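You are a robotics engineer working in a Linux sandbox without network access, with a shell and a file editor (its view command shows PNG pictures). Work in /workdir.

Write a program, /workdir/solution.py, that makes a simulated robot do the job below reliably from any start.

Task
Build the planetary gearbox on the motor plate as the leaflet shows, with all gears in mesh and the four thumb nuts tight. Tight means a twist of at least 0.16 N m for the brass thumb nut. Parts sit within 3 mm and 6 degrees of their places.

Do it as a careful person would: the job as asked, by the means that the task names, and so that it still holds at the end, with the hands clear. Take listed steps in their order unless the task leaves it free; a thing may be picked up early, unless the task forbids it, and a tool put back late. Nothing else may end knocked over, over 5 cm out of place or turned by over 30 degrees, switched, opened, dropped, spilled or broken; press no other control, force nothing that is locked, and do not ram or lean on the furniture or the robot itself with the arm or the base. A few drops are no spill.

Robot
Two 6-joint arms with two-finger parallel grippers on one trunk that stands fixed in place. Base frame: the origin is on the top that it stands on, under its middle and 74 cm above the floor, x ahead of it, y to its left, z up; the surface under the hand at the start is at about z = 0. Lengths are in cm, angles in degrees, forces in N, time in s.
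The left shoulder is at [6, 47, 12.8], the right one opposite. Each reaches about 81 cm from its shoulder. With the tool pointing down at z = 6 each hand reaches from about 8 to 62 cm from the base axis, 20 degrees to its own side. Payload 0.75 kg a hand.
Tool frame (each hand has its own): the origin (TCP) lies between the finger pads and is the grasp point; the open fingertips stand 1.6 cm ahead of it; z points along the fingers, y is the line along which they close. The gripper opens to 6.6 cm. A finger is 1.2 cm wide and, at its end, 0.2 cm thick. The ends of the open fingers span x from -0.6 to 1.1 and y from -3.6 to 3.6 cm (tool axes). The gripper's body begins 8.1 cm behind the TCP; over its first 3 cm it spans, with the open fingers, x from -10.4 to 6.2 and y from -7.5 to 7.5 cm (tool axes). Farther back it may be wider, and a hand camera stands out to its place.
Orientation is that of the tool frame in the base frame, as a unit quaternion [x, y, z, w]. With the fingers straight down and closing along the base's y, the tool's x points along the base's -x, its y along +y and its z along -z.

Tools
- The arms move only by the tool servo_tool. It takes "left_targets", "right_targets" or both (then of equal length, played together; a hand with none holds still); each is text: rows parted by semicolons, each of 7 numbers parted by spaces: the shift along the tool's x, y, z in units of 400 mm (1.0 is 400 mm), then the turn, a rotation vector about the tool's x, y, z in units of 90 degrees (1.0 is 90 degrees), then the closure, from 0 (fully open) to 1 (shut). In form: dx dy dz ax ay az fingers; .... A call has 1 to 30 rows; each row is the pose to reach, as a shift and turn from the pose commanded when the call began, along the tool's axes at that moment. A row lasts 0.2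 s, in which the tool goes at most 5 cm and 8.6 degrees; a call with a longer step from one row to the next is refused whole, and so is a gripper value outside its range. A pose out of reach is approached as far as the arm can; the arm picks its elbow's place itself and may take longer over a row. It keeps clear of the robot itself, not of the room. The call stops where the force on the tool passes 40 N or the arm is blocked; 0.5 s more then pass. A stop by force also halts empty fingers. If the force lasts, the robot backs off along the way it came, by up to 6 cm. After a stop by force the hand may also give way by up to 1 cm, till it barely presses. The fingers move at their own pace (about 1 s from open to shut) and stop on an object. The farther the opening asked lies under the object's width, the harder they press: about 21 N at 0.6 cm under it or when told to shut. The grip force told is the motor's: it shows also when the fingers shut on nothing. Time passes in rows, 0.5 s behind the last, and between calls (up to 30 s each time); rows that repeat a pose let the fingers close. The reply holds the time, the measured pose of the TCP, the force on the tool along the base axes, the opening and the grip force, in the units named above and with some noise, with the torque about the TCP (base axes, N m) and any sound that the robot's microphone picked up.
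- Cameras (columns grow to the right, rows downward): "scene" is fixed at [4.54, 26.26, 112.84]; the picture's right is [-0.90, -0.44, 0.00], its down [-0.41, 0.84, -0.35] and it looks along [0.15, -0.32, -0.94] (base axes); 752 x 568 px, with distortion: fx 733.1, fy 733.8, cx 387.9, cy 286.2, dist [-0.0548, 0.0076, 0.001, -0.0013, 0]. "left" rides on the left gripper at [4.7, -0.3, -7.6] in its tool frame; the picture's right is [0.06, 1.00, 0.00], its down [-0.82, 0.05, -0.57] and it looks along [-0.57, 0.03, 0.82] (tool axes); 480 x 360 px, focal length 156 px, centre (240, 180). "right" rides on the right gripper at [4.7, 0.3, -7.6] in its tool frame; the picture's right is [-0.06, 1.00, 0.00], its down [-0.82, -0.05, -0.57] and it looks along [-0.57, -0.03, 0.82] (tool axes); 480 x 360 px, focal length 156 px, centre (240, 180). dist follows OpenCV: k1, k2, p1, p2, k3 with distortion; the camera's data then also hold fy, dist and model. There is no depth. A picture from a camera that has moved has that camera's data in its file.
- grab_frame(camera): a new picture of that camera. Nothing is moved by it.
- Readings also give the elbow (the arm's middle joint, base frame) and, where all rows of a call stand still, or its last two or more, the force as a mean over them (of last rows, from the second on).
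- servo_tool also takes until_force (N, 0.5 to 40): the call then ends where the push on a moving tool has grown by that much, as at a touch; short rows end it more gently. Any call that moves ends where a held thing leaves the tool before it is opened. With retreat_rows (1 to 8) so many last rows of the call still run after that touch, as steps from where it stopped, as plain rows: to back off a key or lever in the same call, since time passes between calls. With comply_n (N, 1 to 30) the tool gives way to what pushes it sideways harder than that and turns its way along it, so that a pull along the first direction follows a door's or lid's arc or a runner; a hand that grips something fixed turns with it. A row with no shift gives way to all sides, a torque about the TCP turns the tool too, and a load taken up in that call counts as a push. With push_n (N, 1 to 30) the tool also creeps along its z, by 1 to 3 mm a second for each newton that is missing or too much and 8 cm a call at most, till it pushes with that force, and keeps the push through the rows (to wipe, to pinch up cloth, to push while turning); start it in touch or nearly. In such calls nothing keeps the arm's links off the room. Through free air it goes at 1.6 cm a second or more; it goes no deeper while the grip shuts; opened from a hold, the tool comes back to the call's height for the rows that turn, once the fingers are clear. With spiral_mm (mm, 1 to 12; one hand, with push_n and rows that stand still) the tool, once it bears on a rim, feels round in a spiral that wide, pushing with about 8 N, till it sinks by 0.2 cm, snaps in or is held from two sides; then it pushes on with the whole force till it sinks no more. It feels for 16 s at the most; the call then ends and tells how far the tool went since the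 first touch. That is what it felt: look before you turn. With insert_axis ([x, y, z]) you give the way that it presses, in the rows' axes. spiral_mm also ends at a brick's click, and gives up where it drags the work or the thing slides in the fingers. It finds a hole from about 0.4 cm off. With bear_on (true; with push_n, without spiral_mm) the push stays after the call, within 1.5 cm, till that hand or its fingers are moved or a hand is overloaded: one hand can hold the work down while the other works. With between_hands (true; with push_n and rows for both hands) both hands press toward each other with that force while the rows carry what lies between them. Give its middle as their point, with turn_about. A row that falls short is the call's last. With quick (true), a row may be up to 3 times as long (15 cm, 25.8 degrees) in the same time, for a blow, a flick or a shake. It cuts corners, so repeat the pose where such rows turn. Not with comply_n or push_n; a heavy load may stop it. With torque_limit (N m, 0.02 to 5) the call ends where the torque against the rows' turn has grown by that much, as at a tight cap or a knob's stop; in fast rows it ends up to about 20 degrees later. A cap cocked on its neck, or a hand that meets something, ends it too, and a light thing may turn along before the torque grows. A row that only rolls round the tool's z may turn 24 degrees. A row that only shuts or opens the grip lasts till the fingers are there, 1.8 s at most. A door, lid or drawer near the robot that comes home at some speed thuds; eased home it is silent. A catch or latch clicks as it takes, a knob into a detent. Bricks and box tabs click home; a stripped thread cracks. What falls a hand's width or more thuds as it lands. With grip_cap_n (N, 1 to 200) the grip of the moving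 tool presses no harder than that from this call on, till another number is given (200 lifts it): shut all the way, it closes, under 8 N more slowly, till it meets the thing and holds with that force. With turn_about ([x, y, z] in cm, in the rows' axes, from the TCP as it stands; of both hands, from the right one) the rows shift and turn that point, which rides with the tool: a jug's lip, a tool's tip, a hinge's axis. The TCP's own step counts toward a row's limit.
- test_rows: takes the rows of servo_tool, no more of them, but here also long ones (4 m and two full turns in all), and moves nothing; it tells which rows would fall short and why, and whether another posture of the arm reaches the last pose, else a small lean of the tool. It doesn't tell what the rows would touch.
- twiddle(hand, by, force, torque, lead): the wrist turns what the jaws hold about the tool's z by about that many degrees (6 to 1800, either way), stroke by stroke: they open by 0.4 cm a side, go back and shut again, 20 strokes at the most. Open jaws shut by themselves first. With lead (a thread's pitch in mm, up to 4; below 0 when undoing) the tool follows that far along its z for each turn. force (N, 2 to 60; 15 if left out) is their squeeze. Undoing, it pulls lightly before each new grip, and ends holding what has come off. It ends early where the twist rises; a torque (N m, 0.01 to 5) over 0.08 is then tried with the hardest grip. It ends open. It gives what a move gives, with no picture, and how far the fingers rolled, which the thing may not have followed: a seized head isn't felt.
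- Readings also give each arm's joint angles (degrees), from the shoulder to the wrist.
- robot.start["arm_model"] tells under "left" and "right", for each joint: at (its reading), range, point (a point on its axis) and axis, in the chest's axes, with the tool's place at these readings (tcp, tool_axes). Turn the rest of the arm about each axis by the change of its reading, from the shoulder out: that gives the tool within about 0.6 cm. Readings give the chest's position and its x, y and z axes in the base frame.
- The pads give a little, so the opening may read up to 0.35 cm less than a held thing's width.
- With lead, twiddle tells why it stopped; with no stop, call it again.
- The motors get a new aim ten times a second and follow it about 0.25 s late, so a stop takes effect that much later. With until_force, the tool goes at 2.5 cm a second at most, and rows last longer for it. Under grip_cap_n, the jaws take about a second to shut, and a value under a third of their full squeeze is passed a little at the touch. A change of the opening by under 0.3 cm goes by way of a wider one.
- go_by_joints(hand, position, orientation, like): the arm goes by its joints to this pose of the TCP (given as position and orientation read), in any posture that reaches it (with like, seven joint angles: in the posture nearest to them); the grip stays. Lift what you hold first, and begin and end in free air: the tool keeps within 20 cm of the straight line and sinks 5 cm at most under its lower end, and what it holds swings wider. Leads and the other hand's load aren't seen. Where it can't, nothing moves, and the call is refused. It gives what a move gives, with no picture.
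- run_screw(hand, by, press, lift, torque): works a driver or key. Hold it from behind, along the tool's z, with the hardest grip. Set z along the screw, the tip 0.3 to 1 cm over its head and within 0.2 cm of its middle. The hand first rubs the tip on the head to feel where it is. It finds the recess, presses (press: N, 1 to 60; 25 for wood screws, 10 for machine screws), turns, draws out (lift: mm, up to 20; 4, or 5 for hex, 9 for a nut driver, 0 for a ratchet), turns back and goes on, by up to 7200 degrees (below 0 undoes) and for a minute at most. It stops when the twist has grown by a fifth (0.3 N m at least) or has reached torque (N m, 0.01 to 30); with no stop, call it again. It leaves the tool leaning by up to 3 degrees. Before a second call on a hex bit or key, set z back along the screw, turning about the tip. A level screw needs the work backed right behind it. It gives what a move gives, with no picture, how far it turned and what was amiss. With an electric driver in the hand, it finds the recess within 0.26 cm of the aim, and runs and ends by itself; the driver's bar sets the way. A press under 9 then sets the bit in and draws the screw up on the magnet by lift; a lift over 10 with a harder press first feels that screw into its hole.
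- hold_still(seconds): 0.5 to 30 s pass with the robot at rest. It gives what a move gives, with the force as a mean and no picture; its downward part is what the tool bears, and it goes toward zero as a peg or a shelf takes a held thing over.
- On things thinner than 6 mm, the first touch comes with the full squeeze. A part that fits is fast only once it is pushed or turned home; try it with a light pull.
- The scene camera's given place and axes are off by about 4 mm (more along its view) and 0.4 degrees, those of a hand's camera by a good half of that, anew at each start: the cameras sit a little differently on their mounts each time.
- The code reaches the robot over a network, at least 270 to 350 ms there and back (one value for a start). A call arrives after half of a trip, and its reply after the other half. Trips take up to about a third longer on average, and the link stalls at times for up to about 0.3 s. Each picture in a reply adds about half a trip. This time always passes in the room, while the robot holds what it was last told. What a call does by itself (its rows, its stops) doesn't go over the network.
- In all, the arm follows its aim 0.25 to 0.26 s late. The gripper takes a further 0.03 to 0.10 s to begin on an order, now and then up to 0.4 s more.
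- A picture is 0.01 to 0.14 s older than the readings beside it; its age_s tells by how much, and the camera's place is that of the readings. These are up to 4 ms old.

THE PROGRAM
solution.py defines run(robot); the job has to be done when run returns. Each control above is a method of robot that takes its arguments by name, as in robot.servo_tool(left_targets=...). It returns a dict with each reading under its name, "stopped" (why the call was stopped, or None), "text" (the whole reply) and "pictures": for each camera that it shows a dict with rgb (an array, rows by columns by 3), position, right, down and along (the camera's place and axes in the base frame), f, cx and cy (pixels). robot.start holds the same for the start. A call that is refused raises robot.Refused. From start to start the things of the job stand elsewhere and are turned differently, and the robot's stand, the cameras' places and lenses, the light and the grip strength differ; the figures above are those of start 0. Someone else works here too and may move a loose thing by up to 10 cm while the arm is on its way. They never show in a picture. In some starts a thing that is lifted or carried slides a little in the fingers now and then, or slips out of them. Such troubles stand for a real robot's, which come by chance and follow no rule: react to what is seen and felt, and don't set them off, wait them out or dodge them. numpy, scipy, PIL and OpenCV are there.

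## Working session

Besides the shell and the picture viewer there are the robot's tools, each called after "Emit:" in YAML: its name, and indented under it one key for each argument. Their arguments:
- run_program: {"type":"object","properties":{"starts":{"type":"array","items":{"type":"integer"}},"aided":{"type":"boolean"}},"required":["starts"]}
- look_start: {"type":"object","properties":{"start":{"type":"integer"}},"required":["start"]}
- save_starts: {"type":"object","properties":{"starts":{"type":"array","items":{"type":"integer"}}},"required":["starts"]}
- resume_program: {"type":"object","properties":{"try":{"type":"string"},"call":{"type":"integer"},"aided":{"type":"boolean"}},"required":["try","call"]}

Start 0 reads:
clock: 0.0
left_position: [28.71, 2.83, 26.1]
left_orientation: [0.003, 1.0, 0.007, -0.004]
left_wrist_force: [0.4, -0.1, 0.3]
left_wrist_torque: [0.0, 0.04, -0.03]
left_grip_width: 6.6
left_grasp_force: 0.0
left_joint angles: [62.8, 37.5, 0.0, 26.6, 0.0, 116.8, 62.5]
left_elbow: [16.5, 26.6, 33.01]
right_position: [31.32, -27.64, 26.29]
right_orientation: [-0.002, 1.0, -0.004, -0.004]
right_wrist_force: [-0.6, 0.0, 0.1]
right_wrist_torque: [-0.01, -0.04, -0.01]
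right_grip_width: 6.6
right_grasp_force: 0.0
right_joint angles: [37.4, -6.9, 0.0, 91.3, 0.0, 96.4, 37.2]
right_elbow: [7.82, -45.6, 43.29]
chest position: [-0.01, 0.01, 12.8]
chest axes: [[1.0, 0.0, 0.0], [0.0, 1.0, 0.0], [0.0, 0.0, 1.0]]
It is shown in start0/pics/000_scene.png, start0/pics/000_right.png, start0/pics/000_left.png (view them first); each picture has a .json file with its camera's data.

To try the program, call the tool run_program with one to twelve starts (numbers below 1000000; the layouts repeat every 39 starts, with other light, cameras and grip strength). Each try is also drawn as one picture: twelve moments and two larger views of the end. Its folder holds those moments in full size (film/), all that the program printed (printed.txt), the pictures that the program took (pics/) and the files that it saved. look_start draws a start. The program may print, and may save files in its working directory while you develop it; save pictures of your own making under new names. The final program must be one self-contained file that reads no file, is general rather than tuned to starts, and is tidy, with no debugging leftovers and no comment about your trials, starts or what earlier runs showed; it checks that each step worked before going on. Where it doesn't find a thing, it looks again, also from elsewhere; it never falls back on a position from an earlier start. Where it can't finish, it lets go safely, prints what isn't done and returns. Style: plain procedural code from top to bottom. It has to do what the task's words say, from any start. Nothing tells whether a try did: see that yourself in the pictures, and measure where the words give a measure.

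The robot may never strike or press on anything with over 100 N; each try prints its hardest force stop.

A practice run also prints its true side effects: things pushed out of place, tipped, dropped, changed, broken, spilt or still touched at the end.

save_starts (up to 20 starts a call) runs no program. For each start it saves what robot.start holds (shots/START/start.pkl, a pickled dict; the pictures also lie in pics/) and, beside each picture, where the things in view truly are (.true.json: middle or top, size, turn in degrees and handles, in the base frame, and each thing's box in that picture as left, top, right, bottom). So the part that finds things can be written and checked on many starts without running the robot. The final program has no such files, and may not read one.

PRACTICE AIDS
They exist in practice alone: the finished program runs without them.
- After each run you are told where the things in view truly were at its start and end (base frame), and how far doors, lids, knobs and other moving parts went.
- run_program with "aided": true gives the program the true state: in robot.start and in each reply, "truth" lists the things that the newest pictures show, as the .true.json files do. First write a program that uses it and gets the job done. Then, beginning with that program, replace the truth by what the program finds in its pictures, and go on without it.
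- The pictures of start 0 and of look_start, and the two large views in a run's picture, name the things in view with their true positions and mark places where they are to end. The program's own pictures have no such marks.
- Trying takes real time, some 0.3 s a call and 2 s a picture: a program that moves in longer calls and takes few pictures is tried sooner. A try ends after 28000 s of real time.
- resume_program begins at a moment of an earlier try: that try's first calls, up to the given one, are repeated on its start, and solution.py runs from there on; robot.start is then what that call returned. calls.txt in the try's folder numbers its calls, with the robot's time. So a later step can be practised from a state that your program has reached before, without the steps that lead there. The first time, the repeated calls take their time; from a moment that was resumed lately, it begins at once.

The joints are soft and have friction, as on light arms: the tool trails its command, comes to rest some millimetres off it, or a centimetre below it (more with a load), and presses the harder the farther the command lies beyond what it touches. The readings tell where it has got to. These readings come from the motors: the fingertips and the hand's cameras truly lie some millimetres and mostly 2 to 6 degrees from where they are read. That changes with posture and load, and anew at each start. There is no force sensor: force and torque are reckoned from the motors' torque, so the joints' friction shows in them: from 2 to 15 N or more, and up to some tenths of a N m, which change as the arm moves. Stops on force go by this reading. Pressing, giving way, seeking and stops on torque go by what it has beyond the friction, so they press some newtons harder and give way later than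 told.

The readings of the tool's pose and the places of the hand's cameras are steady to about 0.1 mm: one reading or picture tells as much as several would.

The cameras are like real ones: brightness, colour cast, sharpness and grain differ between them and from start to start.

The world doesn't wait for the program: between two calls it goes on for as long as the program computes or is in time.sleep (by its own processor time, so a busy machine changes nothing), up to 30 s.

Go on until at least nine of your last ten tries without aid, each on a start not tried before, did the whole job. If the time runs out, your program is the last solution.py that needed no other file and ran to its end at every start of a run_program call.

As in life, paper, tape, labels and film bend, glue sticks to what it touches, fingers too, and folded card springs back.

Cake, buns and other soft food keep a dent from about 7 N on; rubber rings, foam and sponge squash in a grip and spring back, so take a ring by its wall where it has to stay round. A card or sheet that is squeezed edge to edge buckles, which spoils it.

```bash
cd /workdir; ls -laR . | head -50; cat start0/pics/*.json; nproc; free -g; python3 -V
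```

```text
.:
total 16
drwxr-xr-x  4 agent agent 4096 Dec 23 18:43 .
drwxr-xr-x 22 root  root  4096 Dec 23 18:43 ..
drwxr-xr-x  2 agent agent 4096 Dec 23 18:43 pics
drwxr-xr-x  3 agent agent 4096 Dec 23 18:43 start0

./pics:
total 8
drwxr-xr-x 2 agent agent 4096 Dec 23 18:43 .
drwxr-xr-x 4 agent agent 4096 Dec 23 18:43 ..

./start0:
total 12
drwxr-xr-x 3 agent agent 4096 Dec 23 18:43 .
drwxr-xr-x 4 agent agent 4096 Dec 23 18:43 ..
drwxr-xr-x 2 agent agent 4096 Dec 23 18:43 pics

./start0/pics:
total 1204
drwxr-xr-x 2 agent agent   4096 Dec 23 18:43 .
drwxr-xr-x 3 agent agent   4096 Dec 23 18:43 ..
-rw-r--r-- 1 agent agent    193 Jan  1  1970 000_left.json
-rw-r--r-- 1 agent agent 237910 Jan  1  1970 000_left.png
-rw-r--r-- 1 agent agent    198 Jan  1  1970 000_right.json
-rw-r--r-- 1 agent agent 289713 Jan  1  1970 000_right.png
-rw-r--r-- 1 agent agent    270 Jan  1  1970 000_scene.json
-rw-r--r-- 1 agent agent 677280 Jan  1  1970 000_scene.png
{"position": [24.09, 2.33, 33.73], "right": [-0.0546, 0.9984, 0.0141], "down": [0.821, 0.0368, 0.5697], "along": [0.5683, 0.0427, -0.8218], "f": 156.5, "cx": 240.0, "cy": 180.0, "age_s": 0.027}{"position": [26.61, -27.43, 33.93], "right": [0.0558, 0.9984, -0.0094], "down": [0.8222, -0.0406, 0.5677], "along": [0.5664, -0.0394, -0.8232], "f": 156.5, "cx": 240.0, "cy": 180.0, "age_s": 0.034}{"position": [4.54, 26.26, 112.84], "right": [-0.9, -0.436, 0.0], "down": [-0.4078, 0.8419, -0.3535], "along": [0.1541, -0.3181, -0.9354], "f": 733.1, "cx": 387.9, "cy": 286.2, "fy": 733.8, "dist": [-0.0548, 0.0076, 0.001, -0.0013, 0], "model": "radial", "age_s": 0.064}2
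               total        used        free      shared  buff/cache   available
Mem:               3           0           3           0           0           3
Swap:              0           0           0
Python 3.13.15
```

View /workdir/start0/pics/000_scene.png

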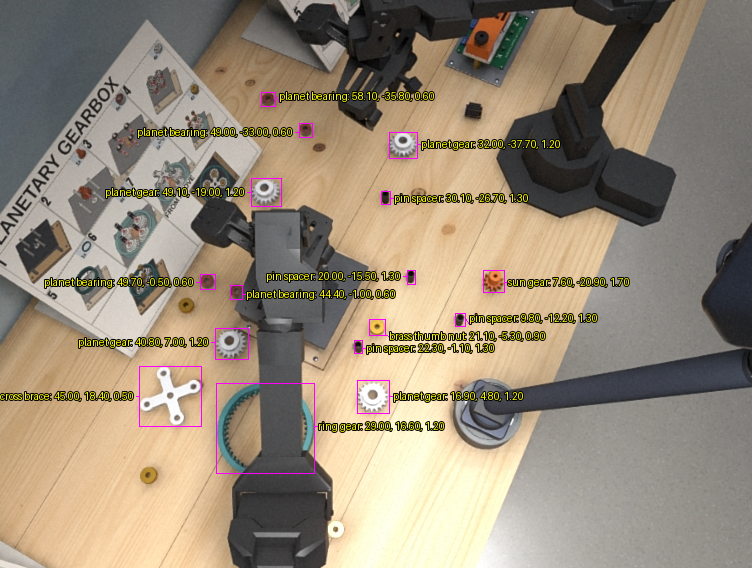

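View /workdir/start0/pics/000_right.png

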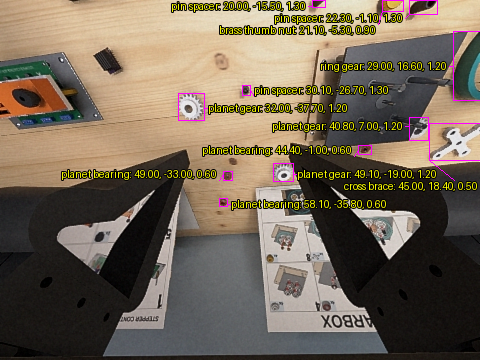

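View /workdir/start0/pics/000_left.png

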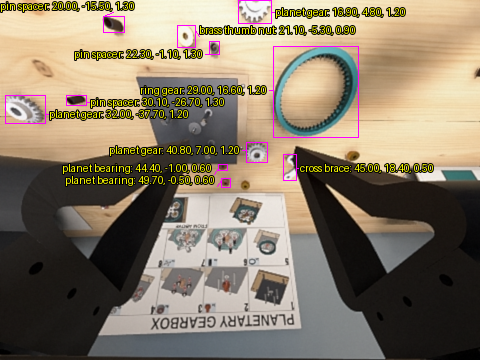

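Emit:
save_starts:
  starts: [0,1,2,3,4,5,6,7,8,9,10,11,12,13,14,15,16,17,18,19]

```text
shots/0: start.pkl, pics/000_scene.true.json, pics/000_right.true.json, pics/000_left.true.json
shots/1: start.pkl, pics/000_scene.true.json, pics/000_right.true.json, pics/000_left.true.json
shots/2: start.pkl, pics/000_scene.true.json, pics/000_right.true.json, pics/000_left.true.json
shots/3: start.pkl, pics/000_scene.true.json, pics/000_right.true.json, pics/000_left.true.json
shots/4: start.pkl, pics/000_scene.true.json, pics/000_right.true.json, pics/000_left.true.json
shots/5: start.pkl, pics/000_scene.true.json, pics/000_right.true.json, pics/000_left.true.json
shots/6: start.pkl, pics/000_scene.true.json, pics/000_right.true.json, pics/000_left.true.json
shots/7: start.pkl, pics/000_scene.true.json, pics/000_right.true.json, pics/000_left.true.json
shots/8: start.pkl, pics/000_scene.true.json, pics/000_right.true.json, pics/000_left.true.json
shots/9: start.pkl, pics/000_scene.true.json, pics/000_right.true.json, pics/000_left.true.json
shots/10: start.pkl, pics/000_scene.true.json, pics/000_right.true.json, pics/000_left.true.json
shots/11: start.pkl, pics/000_scene.true.json, pics/000_right.true.json, pics/000_left.true.json
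shots/12: start.pkl, pics/000_scene.true.json, pics/000_right.true.json, pics/000_left.true.json
shots/13: start.pkl, pics/000_scene.true.json, pics/000_right.true.json, pics/000_left.true.json
shots/14: start.pkl, pics/000_scene.true.json, pics/000_right.true.json, pics/000_left.true.json
shots/15: start.pkl, pics/000_scene.true.json, pics/000_right.true.json, pics/000_left.true.json
shots/16: start.pkl, pics/000_scene.true.json, pics/000_right.true.json, pics/000_left.true.json
shots/17: start.pkl, pics/000_scene.true.json, pics/000_right.true.json, pics/000_left.true.json
shots/18: start.pkl, pics/000_scene.true.json, pics/000_right.true.json, pics/000_left.true.json
shots/19: start.pkl, pics/000_scene.true.json, pics/000_right.true.json, pics/000_left.true.json
```

Emit:
look_start:
  start: 1

```text
clock: 0.0
left_position: [28.71, 2.98, 26.1]
left_orientation: [0.002, 1.0, 0.008, -0.004]
left_wrist_force: [-0.4, 1.0, 0.1]
left_wrist_torque: [0.0, 0.0, -0.02]
left_grip_width: 6.59
left_grasp_force: 0.0
left_joint angles: [62.7, 36.9, 0.0, 27.8, 0.0, 116.3, 62.4]
left_elbow: [16.39, 26.8, 33.19]
right_position: [35.72, -30.84, 26.3]
right_orientation: [-0.002, 1.0, -0.004, -0.006]
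right_wrist_force: [-0.3, 0.0, 0.2]
right_wrist_torque: [0.04, 0.0, 0.0]
right_grip_width: 6.59
right_grasp_force: 0.1
right_joint angles: [28.6, -3.2, 0.0, 87.1, -0.1, 96.9, 28.3]
right_elbow: [9.79, -45.0, 43.11]
chest position: [-0.02, -0.02, 12.8]
chest axes: [[1.0, 0.0, 0.0], [0.0, 1.0, 0.0], [0.0, 0.0, 1.0]]
pictures: runs/002_start1/pics/000_scene.png, runs/002_start1/pics/000_right.png, runs/002_start1/pics/000_left.png
```

Emit:
save_starts:
  starts: [20,21,22,23,24,25,26,27,28,29,30,31,32,33,34,35,36,37,38,39]

```text
shots/20: start.pkl, pics/000_scene.true.json, pics/000_right.true.json, pics/000_left.true.json
shots/21: start.pkl, pics/000_scene.true.json, pics/000_right.true.json, pics/000_left.true.json
shots/22: start.pkl, pics/000_scene.true.json, pics/000_right.true.json, pics/000_left.true.json
shots/23: start.pkl, pics/000_scene.true.json, pics/000_right.true.json, pics/000_left.true.json
shots/24: start.pkl, pics/000_scene.true.json, pics/000_right.true.json, pics/000_left.true.json
shots/25: start.pkl, pics/000_scene.true.json, pics/000_right.true.json, pics/000_left.true.json
shots/26: start.pkl, pics/000_scene.true.json, pics/000_right.true.json, pics/000_left.true.json
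shots/27: start.pkl, pics/000_scene.true.json, pics/000_right.true.json, pics/000_left.true.json
shots/28: start.pkl, pics/000_scene.true.json, pics/000_right.true.json, pics/000_left.true.json
shots/29: start.pkl, pics/000_scene.true.json, pics/000_right.true.json, pics/000_left.true.json
shots/30: start.pkl, pics/000_scene.true.json, pics/000_right.true.json, pics/000_left.true.json
shots/31: start.pkl, pics/000_scene.true.json, pics/000_right.true.json, pics/000_left.true.json
shots/32: start.pkl, pics/000_scene.true.json, pics/000_right.true.json, pics/000_left.true.json
shots/33: start.pkl, pics/000_scene.true.json, pics/000_right.true.json, pics/000_left.true.json
shots/34: start.pkl, pics/000_scene.true.json, pics/000_right.true.json, pics/000_left.true.json
shots/35: start.pkl, pics/000_scene.true.json, pics/000_right.true.json, pics/000_left.true.json
shots/36: start.pkl, pics/000_scene.true.json, pics/000_right.true.json, pics/000_left.true.json
shots/37: start.pkl, pics/000_scene.true.json, pics/000_right.true.json, pics/000_left.true.json
shots/38: start.pkl, pics/000_scene.true.json, pics/000_right.true.json, pics/000_left.true.json
shots/39: start.pkl, pics/000_scene.true.json, pics/000_right.true.json, pics/000_left.true.json
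```

```bash
cd /workdir; ls -R shots/0 runs; cat shots/0/pics/000_scene.true.json; python3 -c "
import pickle
s=pickle.load(open('shots/0/start.pkl','rb'))
for k,v in s.items():
    if k=='pictures':
        for c,p in v.items(): print(c,{a:(b if a!='rgb' else b.shape) for a,b in p.items()})
    else: print(k,v)
"; pip list 2>/dev/null
```

```text
runs:
002_start1

runs/002_start1:
pics

runs/002_start1/pics:
000_left.json
000_left.png
000_right.json
000_right.png
000_scene.json
000_scene.png

shots/0:
pics
start.pkl

shots/0/pics:
000_left.json
000_left.png
000_left.true.json
000_right.json
000_right.png
000_right.true.json
000_scene.json
000_scene.png
000_scene.true.json
{"time_s": 0.0, "things": [{"name": "sun gear", "centre": [7.6, -20.9, 1.7], "size": [3.4, 3.4, 3.3], "yaw": -109.0, "tilt": 0, "foot_top_z": [0.0, 3.3], "box": [483, 270, 504, 292]}, {"name": "planet bearing", "centre": [49.7, -0.5, 0.6], "size": [2.2, 2.2, 1.1], "yaw": -67.0, "tilt": 0, "foot_top_z": [0.0, 1.1], "box": [200, 274, 215, 289]}, {"name": "planet gear", "centre": [16.9, 4.8, 1.2], "size": [4.9, 4.9, 2.3], "yaw": -68.0, "tilt": 0, "foot_top_z": [0.0, 2.3], "box": [357, 380, 389, 413]}, {"name": "pin spacer", "centre": [30.1, -26.7, 1.3], "size": [1.3, 1.3, 2.6], "yaw": -9.0, "tilt": 0, "foot_top_z": [0.0, 2.6], "box": [381, 191, 390, 204]}, {"name": "planet bearing", "centre": [44.4, -1.0, 0.6], "size": [2.2, 2.2, 1.1], "yaw": 26.0, "tilt": 0, "foot_top_z": [0.0, 1.1], "box": [230, 285, 242, 299]}, {"name": "planet gear", "centre": [40.8, 7.0, 1.2], "size": [4.9, 4.9, 2.3], "yaw": -8.0, "tilt": 0, "foot_top_z": [0.0, 2.3], "box": [215, 328, 248, 359]}, {"name": "pin spacer", "centre": [22.3, -1.1, 1.3], "size": [1.3, 1.3, 2.6], "yaw": 153.0, "tilt": 0, "foot_top_z": [0.0, 2.6], "box": [354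, 340, 362, 353]}, {"name": "planet bearing", "centre": [58.1, -35.8, 0.6], "size": [2.2, 2.2, 1.1], "yaw": -2.0, "tilt": 0, "foot_top_z": [0.0, 1.1], "box": [261, 92, 275, 106]}, {"name": "planet gear", "centre": [32.0, -37.7, 1.2], "size": [4.9, 4.9, 2.3], "yaw": -160.0, "tilt": 0, "foot_top_z": [0.0, 2.3], "box": [389, 132, 417, 158]}, {"name": "pin spacer", "centre": [20.0, -15.5, 1.3], "size": [1.3, 1.3, 2.6], "yaw": -156.0, "tilt": 0, "foot_top_z": [0.0, 2.6], "box": [407, 270, 415, 284]}, {"name": "planet bearing", "centre": [49.0, -33.0, 0.6], "size": [2.2, 2.2, 1.1], "yaw": -15.0, "tilt": 0, "foot_top_z": [0.0, 1.1], "box": [299, 123, 312, 137]}, {"name": "planet gear", "centre": [49.1, -19.0, 1.2], "size": [4.9, 4.9, 2.3], "yaw": -79.0, "tilt": 0, "foot_top_z": [0.0, 2.3], "box": [251, 178, 281, 206]}, {"name": "pin spacer", "centre": [9.8, -12.2, 1.3], "size": [1.3, 1.3, 2.6], "yaw": 152.0, "tilt": 0, "foot_top_z": [0.0, 2.6], "box": [455, 313, 465, 326]}, {"name": "ring gear", "centre": [29.0, 16.6, 1.2], "size": [14.4, 14.4, 2.4], "yaw": -91.0, "tilt": 0, "foot_top_z": [0.0, 2.4], "box": [216, 383, 314, 473]}, {"name": "cross brace", "centre": [45.0, 18.4, 0.5], "size": [9.6, 9.6, 1.0], "yaw": -42.0, "tilt": 0, "foot_top_z": [0.0, 1.0], "box": [139, 366, 201, 426]}, {"name": "brass thumb nut", "centre": [21.1, -5.3, 0.9], "size": [2.5, 2.5, 1.7], "yaw": -71.0, "tilt": 0, "foot_top_z": [0.0, 1.7], "box": [369, 319, 385, 335]}]}stopped None
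text clock: 0.0
left_position: [28.71, 2.83, 26.1]
left_orientation: [0.003, 1.0, 0.007, -0.004]
left_wrist_force: [0.4, -0.1, 0.3]
left_wrist_torque: [0.0, 0.04, -0.03]
left_grip_width: 6.6
left_grasp_force: 0.0
left_joint angles: [62.8, 37.5, 0.0, 26.6, 0.0, 116.8, 62.5]
left_elbow: [16.5, 26.6, 33.01]
right_position: [31.32, -27.64, 26.29]
right_orientation: [-0.002, 1.0, -0.004, -0.004]
right_wrist_force: [-0.6, 0.0, 0.1]
right_wrist_torque: [-0.01, -0.04, -0.01]
right_grip_width: 6.6
right_grasp_force: 0.0
right_joint angles: [37.4, -6.9, 0.0, 91.3, 0.0, 96.4, 37.2]
right_elbow: [7.82, -45.6, 43.29]
chest position: [-0.01, 0.01, 12.8]
chest axes: [[1.0, 0.0, 0.0], [0.0, 1.0, 0.0], [0.0, 0.0, 1.0]]
clock 0.0
left_position [28.71, 2.83, 26.1]
left_orientation [0.003, 1.0, 0.007, -0.004]
left_wrist_force [0.4, -0.1, 0.3]
left_wrist_torque [0.0, 0.04, -0.03]
left_grip_width 6.6
left_grasp_force 0.0
left_joint angles [62.8, 37.5, 0.0, 26.6, 0.0, 116.8, 62.5]
left_elbow [16.5, 26.6, 33.01]
right_position [31.32, -27.64, 26.29]
right_orientation [-0.002, 1.0, -0.004, -0.004]
right_wrist_force [-0.6, 0.0, 0.1]
right_wrist_torque [-0.01, -0.04, -0.01]
right_grip_width 6.6
right_grasp_force 0.0
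right_joint angles [37.4, -6.9, 0.0, 91.3, 0.0, 96.4, 37.2]
right_elbow [7.82, -45.6, 43.29]
chest position [-0.01, 0.01, 12.8]
chest axes [[1.0, 0.0, 0.0], [0.0, 1.0, 0.0], [0.0, 0.0, 1.0]]
scene {'position': array([  4.54,  26.26, 112.84]), 'right': array([-0.9  , -0.436,  0.   ]), 'down': array([-0.4078,  0.8419, -0.3535]), 'along': array([ 0.1541, -0.3181, -0.9354]), 'f': 733.1, 'cx': 387.9, 'cy': 286.2, 'fy': 733.8, 'dist': array([-0.0548,  0.0076,  0.001 , -0.0013,  0.    ]), 'model': 'radial', 'age_s': 0.064, 'rgb': (568, 752, 3)}
right {'position': array([ 26.61, -27.43,  33.93]), 'right': array([ 0.0558,  0.9984, -0.0094]), 'down': array([ 0.8222, -0.0406,  0.5677]), 'along': array([ 0.5664, -0.0394, -0.8232]), 'f': 156.5, 'cx': 240.0, 'cy': 180.0, 'age_s': 0.034, 'rgb': (360, 480, 3)}
left {'position': array([24.09,  2.33, 33.73]), 'right': array([-0.0546,  0.9984,  0.0141]), 'down': array([0.821 , 0.0368, 0.5697]), 'along': array([ 0.5683,  0.0427, -0.8218]), 'f': 156.5, 'cx': 240.0, 'cy': 180.0, 'age_s': 0.027, 'rgb': (360, 480, 3)}
arm_model {'left': {'at': [62.77, 37.52, 0.0, 26.59, 0.05, 116.81, 62.46], 'range': [[-175.0, 175.0], [-104.0, 70.0], [0.0, 0.0], [2.0, 178.0], [-175.0, 175.0], [-105.0, 126.0], [-175.0, 175.0]], 'point': [[6.0, 47.0, -4.8], [6.0, 47.0, 0.0], [6.0, 47.0, 0.0], [16.52, 26.55, 20.17], [24.75, 10.56, 28.9], [28.87, 2.56, 33.27], [28.79, 2.7, 22.8]], 'axis': [[0.0, 0.0, -1.0], [0.8892, 0.4575, 0.0], [0.0, 0.0, 0.0], [0.8892, 0.4575, 0.0], [-0.4116, 0.7999, -0.4367], [0.8894, 0.4572, -0.0008], [0.008, -0.0139, 0.9999]], 'slides': [False, False, False, False, False, False, False], 'tcp': [28.72, 2.83, 13.3], 'tool_axes': [[-1.0, 0.005, 0.0073], [0.0051, 0.9999, 0.0139], [-0.0072, 0.0139, -0.9999]]}, 'right': {'at': [37.42, -6.92, 0.0, 91.27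, -0.04, 96.43, 37.15], 'range': [[-175.0, 175.0], [-104.0, 70.0], [0.0, 0.0], [2.0, 178.0], [-175.0, 175.0], [-105.0, 126.0], [-175.0, 175.0]], 'point': [[6.0, -47.0, -4.8], [6.0, -47.0, 0.0], [6.0, -47.0, 0.0], [7.82, -45.61, 30.5], [23.63, -33.51, 32.47], [31.53, -27.46, 33.46], [31.42, -27.55, 22.99]], 'axis': [[0.0, 0.0, 1.0], [-0.6077, 0.7942, 0.0], [0.0, 0.0, 0.0], [-0.6077, 0.7942, 0.0], [0.7903, 0.6048, 0.0986], [-0.6077, 0.7942, -0.0007], [-0.0103, -0.0088, -0.9999]], 'slides': [False, False, False, False, False, False, False], 'tcp': [31.33, -27.64, 13.49], 'tool_axes': [[-0.9999, -0.0038, 0.0095], [-0.0039, 1.0, -0.0087], [-0.0095, -0.0088, -0.9999]]}}
```

View /workdir/runs/002_start1/pics/000_scene.png

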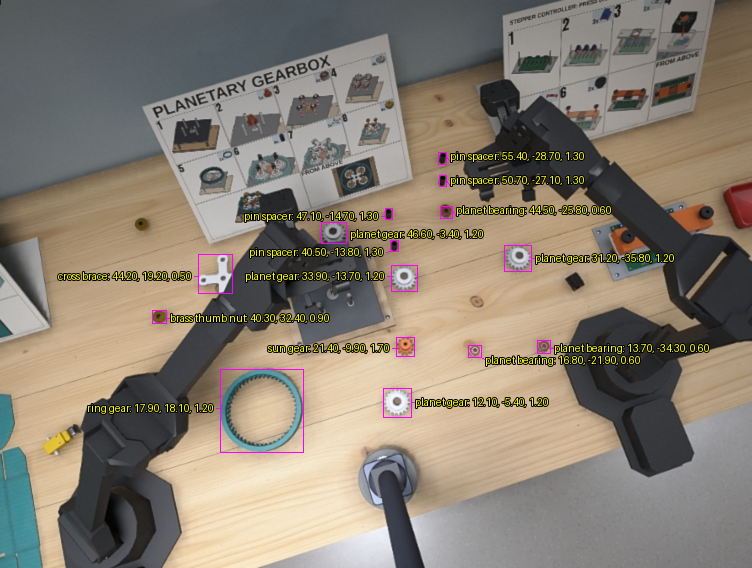

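```bash
cd /workdir; mkdir -p tools view; cat > tools/mont.py <<'E'
import sys,cv2,numpy as np
def mont(files,out,cols,scale=1.0,labels=None):
    ims=[cv2.imread(f) if isinstance(f,str) else f for f in files]
    ims=[cv2.resize(i,None,fx=scale,fy=scale,interpolation=cv2.INTER_CUBIC if scale>1 else cv2.INTER_AREA) for i in ims]
    h=max(i.shape[0] for i in ims);w=max(i.shape[1] for i in ims)
    rows=(len(ims)+cols-1)//cols
    M=np.zeros((rows*h,cols*w,3),np.uint8)
    for k,i in enumerate(ims):
        i=i.copy()
        if labels: cv2.putText(i,str(labels[k]),(4,14),0,0.5,(0,255,255),1)
        M[k//cols*h:k//cols*h+i.shape[0],k%cols*w:k%cols*w+i.shape[1]]=i
    cv2.imwrite(out,M)
if __name__=='__main__':
    out,cols,scale=sys.argv[1],int(sys.argv[2]),float(sys.argv[3])
    mont(sys.argv[4:],out,cols,scale,[f[-30:] for f in sys.argv[4:]])
E
python3 tools/mont.py view/a.png 2 1 shots/{2,3,4,5}/pics/000_scene.png
python3 tools/mont.py view/b.png 2 1 shots/{6,7,8,9}/pics/000_scene.png
python3 - <<'E'
import json,pickle,collections
for s in range(40):
    st=pickle.load(open(f'shots/{s}/start.pkl','rb'))
    c=collections.Counter()
    t=json.load(open(f'shots/{s}/pics/000_scene.true.json'))['things']
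    for x in t:c[x['name']]+=1
    p=st['pictures']['scene']
    print(s,p['position'],p['along'],p['f'],p['rgb'].shape,st['pictures']['left']['f'],st['pictures']['right']['f'],st['left_position'],st['right_position'],st['chest position'],len(t),st['arm_model']['left']['point'][1],st['arm_model']['right']['point'][1])
E
python3 -c "import numpy,scipy,cv2,PIL;print(numpy.__version__,scipy.__version__,cv2.__version__,PIL.__version__)"; python3 -c "import torch" ; python3 -c "import sklearn"; python3 -c "import matplotlib"; which gcc g++
```

```text
0 [  4.54  26.26 112.84] [ 0.1541 -0.3181 -0.9354] 733.1 (568, 752, 3) 156.5 156.5 [28.71, 2.83, 26.1] [31.32, -27.64, 26.29] [-0.01, 0.01, 12.8] 16 [6.0, 47.0, 0.0] [6.0, -47.0, 0.0]
1 [  2.13  -1.88 114.63] [ 0.2603 -0.0799 -0.9622] 621.0 (568, 752, 3) 156.5 156.5 [28.71, 2.98, 26.1] [35.72, -30.84, 26.3] [-0.02, -0.02, 12.8] 16 [6.0, 47.0, 0.0] [6.0, -47.0, 0.0]
2 [-13.42  11.6  144.56] [ 0.2904 -0.1187 -0.9495] 733.1 (568, 752, 3) 156.5 156.5 [39.7, 46.94, 30.28] [33.14, -36.48, 30.8] [0.0, 0.01, 12.8] 16 [6.0, 47.0, 0.0] [6.0, -47.0, 0.0]
3 [-17.79  27.27 149.16] [ 0.2881 -0.2231 -0.9313] 731.7 (568, 752, 3) 156.5 156.5 [34.1, 9.1, 26.07] [34.45, -23.64, 26.25] [-0.02, 0.0, 12.8] 16 [6.0, 47.0, 0.0] [6.0, -47.0, 0.0]
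4 [ -0.67  13.39 110.13] [ 0.1928 -0.1369 -0.9716] 620.5 (568, 752, 3) 156.5 156.5 [33.25, 11.83, 26.15] [30.73, -17.33, 26.23] [-0.0, 0.01, 12.78] 16 [6.0, 47.0, 0.0] [6.0, -47.0, 0.0]
5 [ -56.76 -107.76  123.03] [ 0.5032  0.5932 -0.6284] 733.1 (568, 752, 3) 156.5 156.5 [28.72, 3.01, 26.04] [30.31, -28.88, 34.74] [0.0, 0.01, 12.8] 16 [6.0, 47.0, 0.0] [6.0, -47.0, 0.0]
6 [ -1.73  32.08 105.14] [ 0.2959 -0.2469 -0.9228] 612.9 (568, 752, 3) 156.5 156.5 [39.61, 47.13, 25.69] [34.58, -29.36, 26.23] [-0.0, -0.0, 12.8] 16 [6.0, 47.0, 0.0] [6.0, -47.0, 0.0]
7 [ -7.19   9.36 102.77] [ 0.3438 -0.0287 -0.9386] 691.1 (568, 752, 3) 156.5 156.5 [31.05, 16.85, 26.18] [26.59, -11.14, 29.34] [-0.0, -0.0, 12.79] 16 [6.0, 47.0, 0.0] [6.0, -47.0, 0.0]
8 [-24.66  29.86 143.22] [ 0.3547 -0.2284 -0.9067] 733.1 (568, 752, 3) 156.5 156.5 [33.06, 12.35, 26.19] [31.07, -16.73, 26.23] [-0.01, -0.0, 12.81] 16 [6.0, 47.0, 0.0] [6.0, -47.0, 0.0]
9 [ -7.39  10.59 107.42] [ 0.3078 -0.1725 -0.9357] 639.5 (568, 752, 3) 156.5 156.5 [33.9, 9.79, 26.09] [31.17, -16.55, 28.25] [-0.01, 0.0, 12.79] 16 [6.0, 47.0, 0.0] [6.0, -47.0, 0.0]
10 [-12.35   6.55 145.47] [ 0.3174 -0.0258 -0.9479] 733.1 (568, 752, 3) 156.5 156.5 [39.59, 47.11, 25.65] [31.67, -27.35, 26.26] [-0.01, 0.01, 12.82] 16 [6.0, 47.0, 0.0] [6.0, -47.0, 0.0]
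11 [-11.37  12.87 113.68] [ 0.3447 -0.1094 -0.9323] 600.7 (568, 752, 3) 156.5 156.5 [34.46, 7.43, 26.05] [29.75, -19.03, 26.23] [-0.01, 0.01, 12.81] 16 [6.0, 47.0, 0.0] [6.0, -47.0, 0.0]
12 [  6.64 -38.57 106.41] [ 0.2362  0.2651 -0.9348] 729.3 (568, 752, 3) 156.5 156.5 [34.29, 8.23, 26.06] [28.12, -21.38, 30.87] [0.01, 0.01, 12.8] 16 [6.0, 47.0, 0.0] [6.0, -47.0, 0.0]
13 [  7.51  17.65 108.05] [ 0.1956 -0.1724 -0.9654] 657.6 (568, 752, 3) 156.5 156.5 [28.07, 6.7, 29.44] [30.21, -18.25, 26.25] [-0.01, -0.02, 12.82] 16 [6.0, 47.0, 0.0] [6.0, -47.0, 0.0]
14 [-10.64 -26.1  143.81] [ 0.2853  0.1426 -0.9478] 733.1 (568, 752, 3) 156.5 156.5 [34.2, 8.65, 26.09] [30.4, -17.96, 26.22] [0.0, -0.01, 12.79] 16 [6.0, 47.0, 0.0] [6.0, -47.0, 0.0]
15 [  0.62  14.12 127.31] [ 0.1952  0.0709 -0.9782] 695.2 (568, 752, 3) 156.5 156.5 [23.92, 34.32, 39.08] [30.05, -47.0, 32.49] [0.02, 0.0, 12.8] 16 [6.0, 47.0, 0.0] [6.0, -47.0, 0.0]
16 [ -7.84  -3.15 110.08] [ 0.346   0.0353 -0.9376] 617.7 (568, 752, 3) 156.5 156.5 [39.61, 46.96, 25.72] [35.6, -31.76, 26.3] [-0.02, 0.01, 12.81] 16 [6.0, 47.0, 0.0] [6.0, -47.0, 0.0]
17 [-37.59  60.75  77.98] [ 0.5651 -0.5553 -0.6102] 733.1 (568, 752, 3) 156.5 156.5 [31.02, 16.89, 26.22] [34.23, -8.58, 26.1] [0.02, 0.0, 12.79] 16 [6.0, 47.0, 0.0] [6.0, -47.0, 0.0]
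18 [-47.24 -70.7  101.97] [ 0.5265  0.5268 -0.6674] 733.1 (568, 752, 3) 156.5 156.5 [29.89, 18.9, 29.32] [34.41, -8.15, 26.09] [0.02, -0.01, 12.8] 16 [6.0, 47.0, 0.0] [6.0, -47.0, 0.0]
19 [-10.48  39.09 138.19] [ 0.2852 -0.2339 -0.9295] 733.1 (568, 752, 3) 156.5 156.5 [31.82, 15.41, 26.21] [28.04, -6.88, 29.68] [-0.0, -0.0, 12.79] 16 [6.0, 47.0, 0.0] [6.0, -47.0, 0.0]
20 [ -1.39  36.67 117.67] [ 0.1846 -0.3182 -0.9299] 655.0 (568, 752, 3) 156.5 156.5 [39.63, 46.92, 25.85] [31.74, -32.92, 26.33] [-0.01, -0.01, 12.82] 16 [6.0, 47.0, 0.0] [6.0, -47.0, 0.0]
21 [ -3.83   3.67 116.26] [ 0.2385  0.0333 -0.9706] 650.1 (568, 752, 3) 156.5 156.5 [28.11, 21.48, 30.55] [28.53, -4.45, 26.07] [-0.0, -0.01, 12.8] 16 [6.0, 47.0, 0.0] [6.0, -47.0, 0.0]
22 [ -6.41  11.06 108.99] [ 0.3347 -0.0434 -0.9413] 703.2 (568, 752, 3) 156.5 156.5 [29.62, 19.27, 26.26] [32.83, -12.82, 26.18] [-0.01, -0.0, 12.8] 16 [6.0, 47.0, 0.0] [6.0, -47.0, 0.0]
23 [-21.03  98.64 118.22] [ 0.3171 -0.5507 -0.7721] 733.1 (568, 752, 3) 156.5 156.5 [29.99, 18.71, 26.25] [34.68, -6.77, 26.08] [-0.01, 0.01, 12.77] 16 [6.0, 47.0, 0.0] [6.0, -47.0, 0.0]
24 [ -8.47  25.78 137.24] [ 0.3046 -0.2452 -0.9204] 718.7 (568, 752, 3) 156.5 156.5 [34.55, 7.23, 26.07] [30.02, -18.61, 26.28] [-0.01, 0.0, 12.8] 16 [6.0, 47.0, 0.0] [6.0, -47.0, 0.0]
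25 [  6.57  -0.52 110.84] [ 0.2894 -0.1168 -0.9501] 559.1 (568, 752, 3) 156.5 156.5 [28.61, 3.61, 26.11] [40.59, -38.81, 26.26] [0.01, -0.0, 12.8] 16 [6.0, 47.0, 0.0] [6.0, -47.0, 0.0]
26 [ -6.83  23.19 146.62] [ 0.1961 -0.2265 -0.9541] 733.1 (568, 752, 3) 156.5 156.5 [39.6, 47.1, 25.79] [32.28, -37.77, 26.3] [0.02, 0.01, 12.8] 16 [6.0, 47.0, 0.0] [6.0, -47.0, 0.0]
27 [  8.99  30.92 110.3 ] [ 0.0707 -0.2301 -0.9706] 639.2 (568, 752, 3) 156.5 156.5 [30.79, 17.32, 26.23] [33.68, -10.67, 26.13] [0.01, -0.01, 12.79] 16 [6.0, 47.0, 0.0] [6.0, -47.0, 0.0]
28 [  1.67 -13.48 115.09] [ 0.2187  0.0681 -0.9734] 659.0 (568, 752, 3) 156.5 156.5 [30.05, 46.99, 32.47] [26.74, -32.24, 35.96] [-0.0, 0.0, 12.78] 16 [6.0, 47.0, 0.0] [6.0, -47.0, 0.0]
29 [-19.25   9.46 147.21] [ 0.2967 -0.0449 -0.9539] 733.1 (568, 752, 3) 156.5 156.5 [39.63, 46.96, 27.83] [37.43, -46.76, 28.38] [0.02, 0.0, 12.8] 16 [6.0, 47.0, 0.0] [6.0, -47.0, 0.0]
30 [  8.28   9.2  113.19] [ 0.2064 -0.1921 -0.9594] 609.0 (568, 752, 3) 156.5 156.5 [28.52, 4.19, 26.09] [27.95, -21.65, 31.23] [-0.0, -0.01, 12.8] 16 [6.0, 47.0, 0.0] [6.0, -47.0, 0.0]
31 [-15.61 -50.69  90.57] [ 0.3965  0.452  -0.799 ] 657.3 (568, 752, 3) 156.5 156.5 [33.11, 12.15, 26.16] [33.48, -24.97, 26.27] [-0.0, -0.01, 12.81] 16 [6.0, 47.0, 0.0] [6.0, -47.0, 0.0]
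32 [ -10.03 -104.13   55.81] [ 0.2931  0.8881 -0.354 ] 733.1 (568, 752, 3) 156.5 156.5 [30.98, 16.93, 26.2] [28.44, -4.94, 26.07] [0.01, -0.01, 12.81] 16 [6.0, 47.0, 0.0] [6.0, -47.0, 0.0]
33 [-15.29 -54.09  97.81] [ 0.3617  0.552  -0.7513] 733.1 (568, 752, 3) 156.5 156.5 [35.29, 28.99, 28.86] [30.08, -47.03, 32.51] [0.0, -0.0, 12.78] 16 [6.0, 47.0, 0.0] [6.0, -47.0, 0.0]
34 [ -7.07 -23.78 112.69] [ 0.3383  0.1835 -0.923 ] 616.6 (568, 752, 3) 156.5 156.5 [31.47, 27.61, 31.2] [30.05, -46.99, 32.48] [0.01, 0.0, 12.79] 16 [6.0, 47.0, 0.0] [6.0, -47.0, 0.0]
35 [-21.65  60.37  79.16] [ 0.4483 -0.5452 -0.7084] 626.5 (568, 752, 3) 156.5 156.5 [28.71, 3.13, 26.06] [34.08, -24.16, 26.26] [0.02, 0.02, 12.79] 16 [6.0, 47.0, 0.0] [6.0, -47.0, 0.0]
36 [ -9.83  -5.74 108.47] [ 0.2962  0.0422 -0.9542] 587.4 (568, 752, 3) 156.5 156.5 [34.36, 8.0, 26.08] [29.76, -19.03, 26.28] [-0.0, 0.01, 12.8] 16 [6.0, 47.0, 0.0] [6.0, -47.0, 0.0]
37 [-18.77  10.51 140.82] [ 0.345   0.0228 -0.9383] 733.1 (568, 752, 3) 156.5 156.5 [27.61, 22.18, 31.35] [33.83, -9.97, 26.09] [-0.01, -0.01, 12.81] 16 [6.0, 47.0, 0.0] [6.0, -47.0, 0.0]
38 [-21.46  -4.38 144.24] [ 0.3508  0.0282 -0.936 ] 733.1 (568, 752, 3) 156.5 156.5 [30.14, 18.46, 26.25] [34.04, -9.42, 26.1] [0.01, -0.0, 12.82] 16 [6.0, 47.0, 0.0] [6.0, -47.0, 0.0]
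39 [  4.87   7.84 122.98] [ 0.1477 -0.1728 -0.9738] 667.1 (568, 752, 3) 156.5 156.5 [30.02, 46.98, 31.93] [33.88, -38.16, 32.41] [0.01, -0.02, 12.82] 16 [6.0, 47.0, 0.0] [6.0, -47.0, 0.0]
2.3.5 1.16.1 4.12.0 12.3.0Traceback (most recent call last):
  File "<string>", line 1, in <module>
    import torch
ModuleNotFoundError: No module named 'torch'
Traceback (most recent call last):
  File "<string>", line 1, in <module>
    import sklearn
ModuleNotFoundError: No module named 'sklearn'
Traceback (most recent call last):
  File "<string>", line 1, in <module>
    import matplotlib
ModuleNotFoundError: No module named 'matplotlib'
which: no gcc in (/usr/local/sbin:/usr/local/bin:/usr/sbin:/usr/bin:/sbin:/bin)
which: no g++ in (/usr/local/sbin:/usr/local/bin:/usr/sbin:/usr/bin:/sbin:/bin)
```

View /workdir/view/a.png

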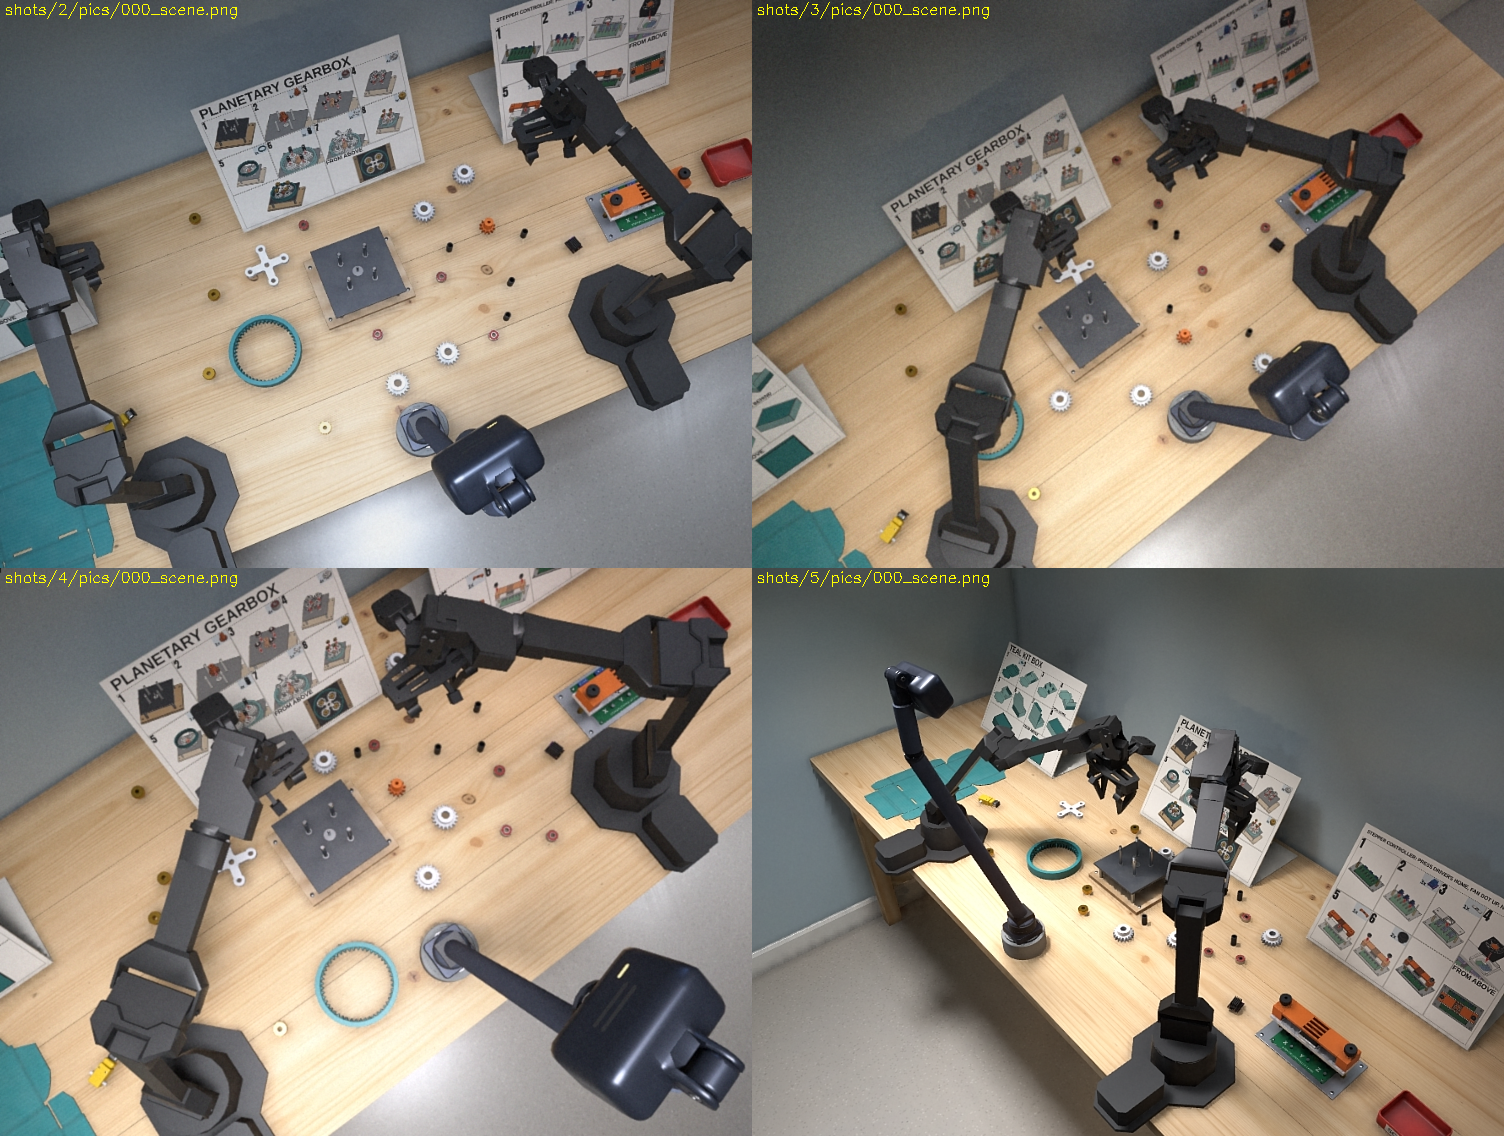

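```bash
cd /workdir; python3 tools/mont.py view/b.png 2 1 shots/{17,18,32,39}/pics/000_scene.png
```

```text
(no output)
```

View /workdir/view/b.png

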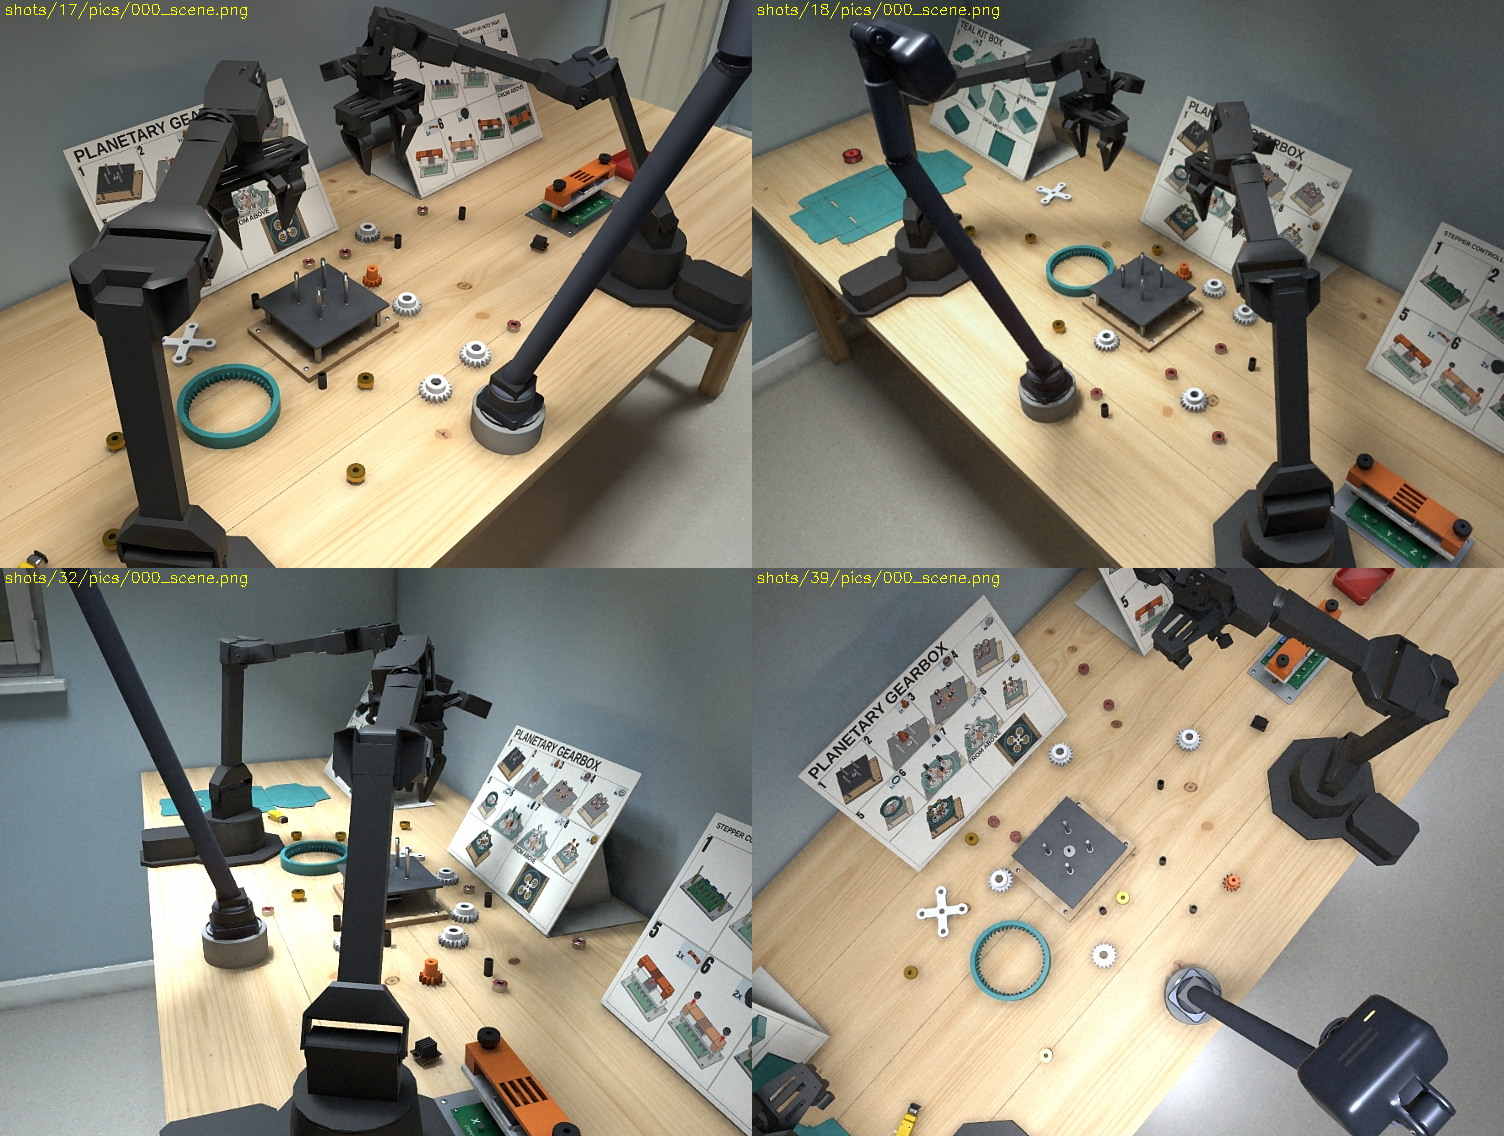

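```bash
cd /workdir; cat > solution.py <<'E'
import numpy as np, time, pickle
from scipy.spatial.transform import Rotation as Rot
def run(robot):
    s=robot.start
    cmd={h:[np.array(s[h+'_position'],float),Rot.from_quat(s[h+'_orientation'])] for h in('left','right')}
    def move(h,p,R,g=0,**k):
        p0,R0=cmd[h]
        d=R0.inv().apply(np.array(p)-p0); rv=(R0.inv()*R).as_rotvec()
        n=int(max(1,np.ceil(np.linalg.norm(d)/3),np.ceil(np.degrees(np.linalg.norm(rv))/7)))
        rows=[list(d*i/n/40)+list(np.degrees(rv)*i/n/90)+[g] for i in range(1,n+1)]
        t=time.time()
        r=robot.servo_tool(**{h+'_targets':';'.join(' '.join('%.5f'%v for v in x) for x in rows)},**k)
        print('---',h,p,n,time.time()-t,list(r['pictures']),list(r));print(r['text'])
        cmd[h]=[np.array(p,float),R]
        return r
    D=Rot.from_quat([0,1,0,0])
    print(s.get('truth'))
    move('left',[39,30,30],D)
    move('left',[39,10,28],Rot.from_euler('y',-20,degrees=True)*D)
    for p in([50,8,22],[54,8,19],[54,0,19],[54,-6,19],[50,-6,13],[50,0,13],[50,8,13]):
        r=move('left',p,Rot.from_euler('y',-20,degrees=True)*D)
        t=time.time();r=robot.grab_frame(camera='left');print(time.time()-t,r['text'],list(r))
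    move('left',[39,10,28],D)
    r=robot.grab_frame(camera='scene')
    print(r.get('truth'))
E
```

```text
(no output)
```

Emit:
look_start:
  start: 2

```text
clock: 0.0
left_position: [39.7, 46.94, 30.28]
left_orientation: [0.0, 1.0, 0.001, -0.007]
left_wrist_force: [-0.1, 0.1, 0.0]
left_wrist_torque: [0.06, 0.0, -0.01]
left_grip_width: 6.6
left_grasp_force: 0.0
left_joint angles: [0.2, -2.0, 0.0, 78.0, -0.1, 104.9, 0.1]
left_elbow: [10.9, 47.0, 43.0]
right_position: [33.14, -36.48, 30.8]
right_orientation: [-0.001, 1.0, -0.003, -0.006]
right_wrist_force: [0.2, -0.4, -0.7]
right_wrist_torque: [-0.03, 0.0, 0.02]
right_grip_width: 6.6
right_grasp_force: 0.1
right_joint angles: [21.2, -10.7, 0.0, 86.5, 0.0, 105.0, 21.0]
right_elbow: [6.3, -46.92, 43.4]
chest position: [0.0, 0.01, 12.8]
chest axes: [[1.0, 0.0004, 0.0], [-0.0004, 1.0, 0.0], [0.0, 0.0, 1.0]]
pictures: runs/004_start2/pics/000_scene.png, runs/004_start2/pics/000_right.png, runs/004_start2/pics/000_left.png
```

```bash
cd /workdir; python3 - <<'E'
import json,cv2,numpy as np
import collections
allp=collections.defaultdict(list)
for s in range(39):
    seen={}
    for c in('scene','left','right'):
        for x in json.load(open(f'shots/{s}/pics/000_{c}.true.json'))['things']:
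            seen[(x['name'],tuple(x['centre']))]=x
    for (n,c),x in seen.items(): allp[n].append(c+(s,x['tilt'],x['yaw'])+tuple(x['size']))
for n,v in allp.items():
    v=np.array(v);print(n,len(v),v.min(0),v.max(0))
im=np.full((900,1300,3),255,np.uint8)
col={'sun gear':(0,128,255),'planet bearing':(0,0,200),'planet gear':(150,150,150),'pin spacer':(0,0,0),'ring gear':(150,150,0),'cross brace':(255,0,0),'brass thumb nut':(0,200,200)}
for n,v in allp.items():
    for p in v: cv2.circle(im,(int(650-p[1]*10),int(800-p[0]*10)),4,col.get(n,(255,0,255)),-1)
for x in range(0,80,10): cv2.line(im,(0,800-x*10),(1300,800-x*10),(220,220,220))
for y in range(-60,70,10): cv2.line(im,(650-y*10,0),(650-y*10,900),(220,220,220))
cv2.imwrite('view/a.png',im)
E
```

```text
sun gear 39 [   7.6  -37.5    1.7    0.     0.  -172.     3.4    3.4    3.3] [ 66.6   7.9   1.7  38.    0.  176.    3.4   3.4   3.3]
planet bearing 155 [   5.8  -46.2    0.6    0.     0.  -174.     2.2    2.2    1.1] [ 58.1  41.5   0.6  38.    0.  178.    2.2   2.2   1.1]
planet gear 156 [  -0.3  -50.4    1.2    0.     0.  -179.     4.9    4.9    2.3] [ 61.8  24.7   1.2  38.    0.  180.    4.9   4.9   2.3]
pin spacer 156 [   1.2  -44.6    1.3    0.     0.  -178.     1.3    1.3    2.6] [ 61.5  29.2   1.3  38.    0.  178.    1.3   1.3   2.6]
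ring gear 39 [   5.     6.3    1.2    0.     0.  -173.    14.4   14.4    2.4] [ 52.5  51.5   1.2  38.    0.  178.   14.4  14.4   2.4]
cross brace 39 [ 1.54e+01  1.00e-01  5.00e-01  0.00e+00  0.00e+00 -1.78e+02  9.60e+00
  9.60e+00  1.00e+00] [ 56.6  69.9   0.5  38.    0.  179.    9.6   9.6   1. ]
brass thumb nut 40 [   3.1   -5.3    0.9    0.     0.  -179.     2.5    2.5    1.7] [ 59.1  55.7   0.9  38.    0.  166.    2.5   2.5   1.7]
```

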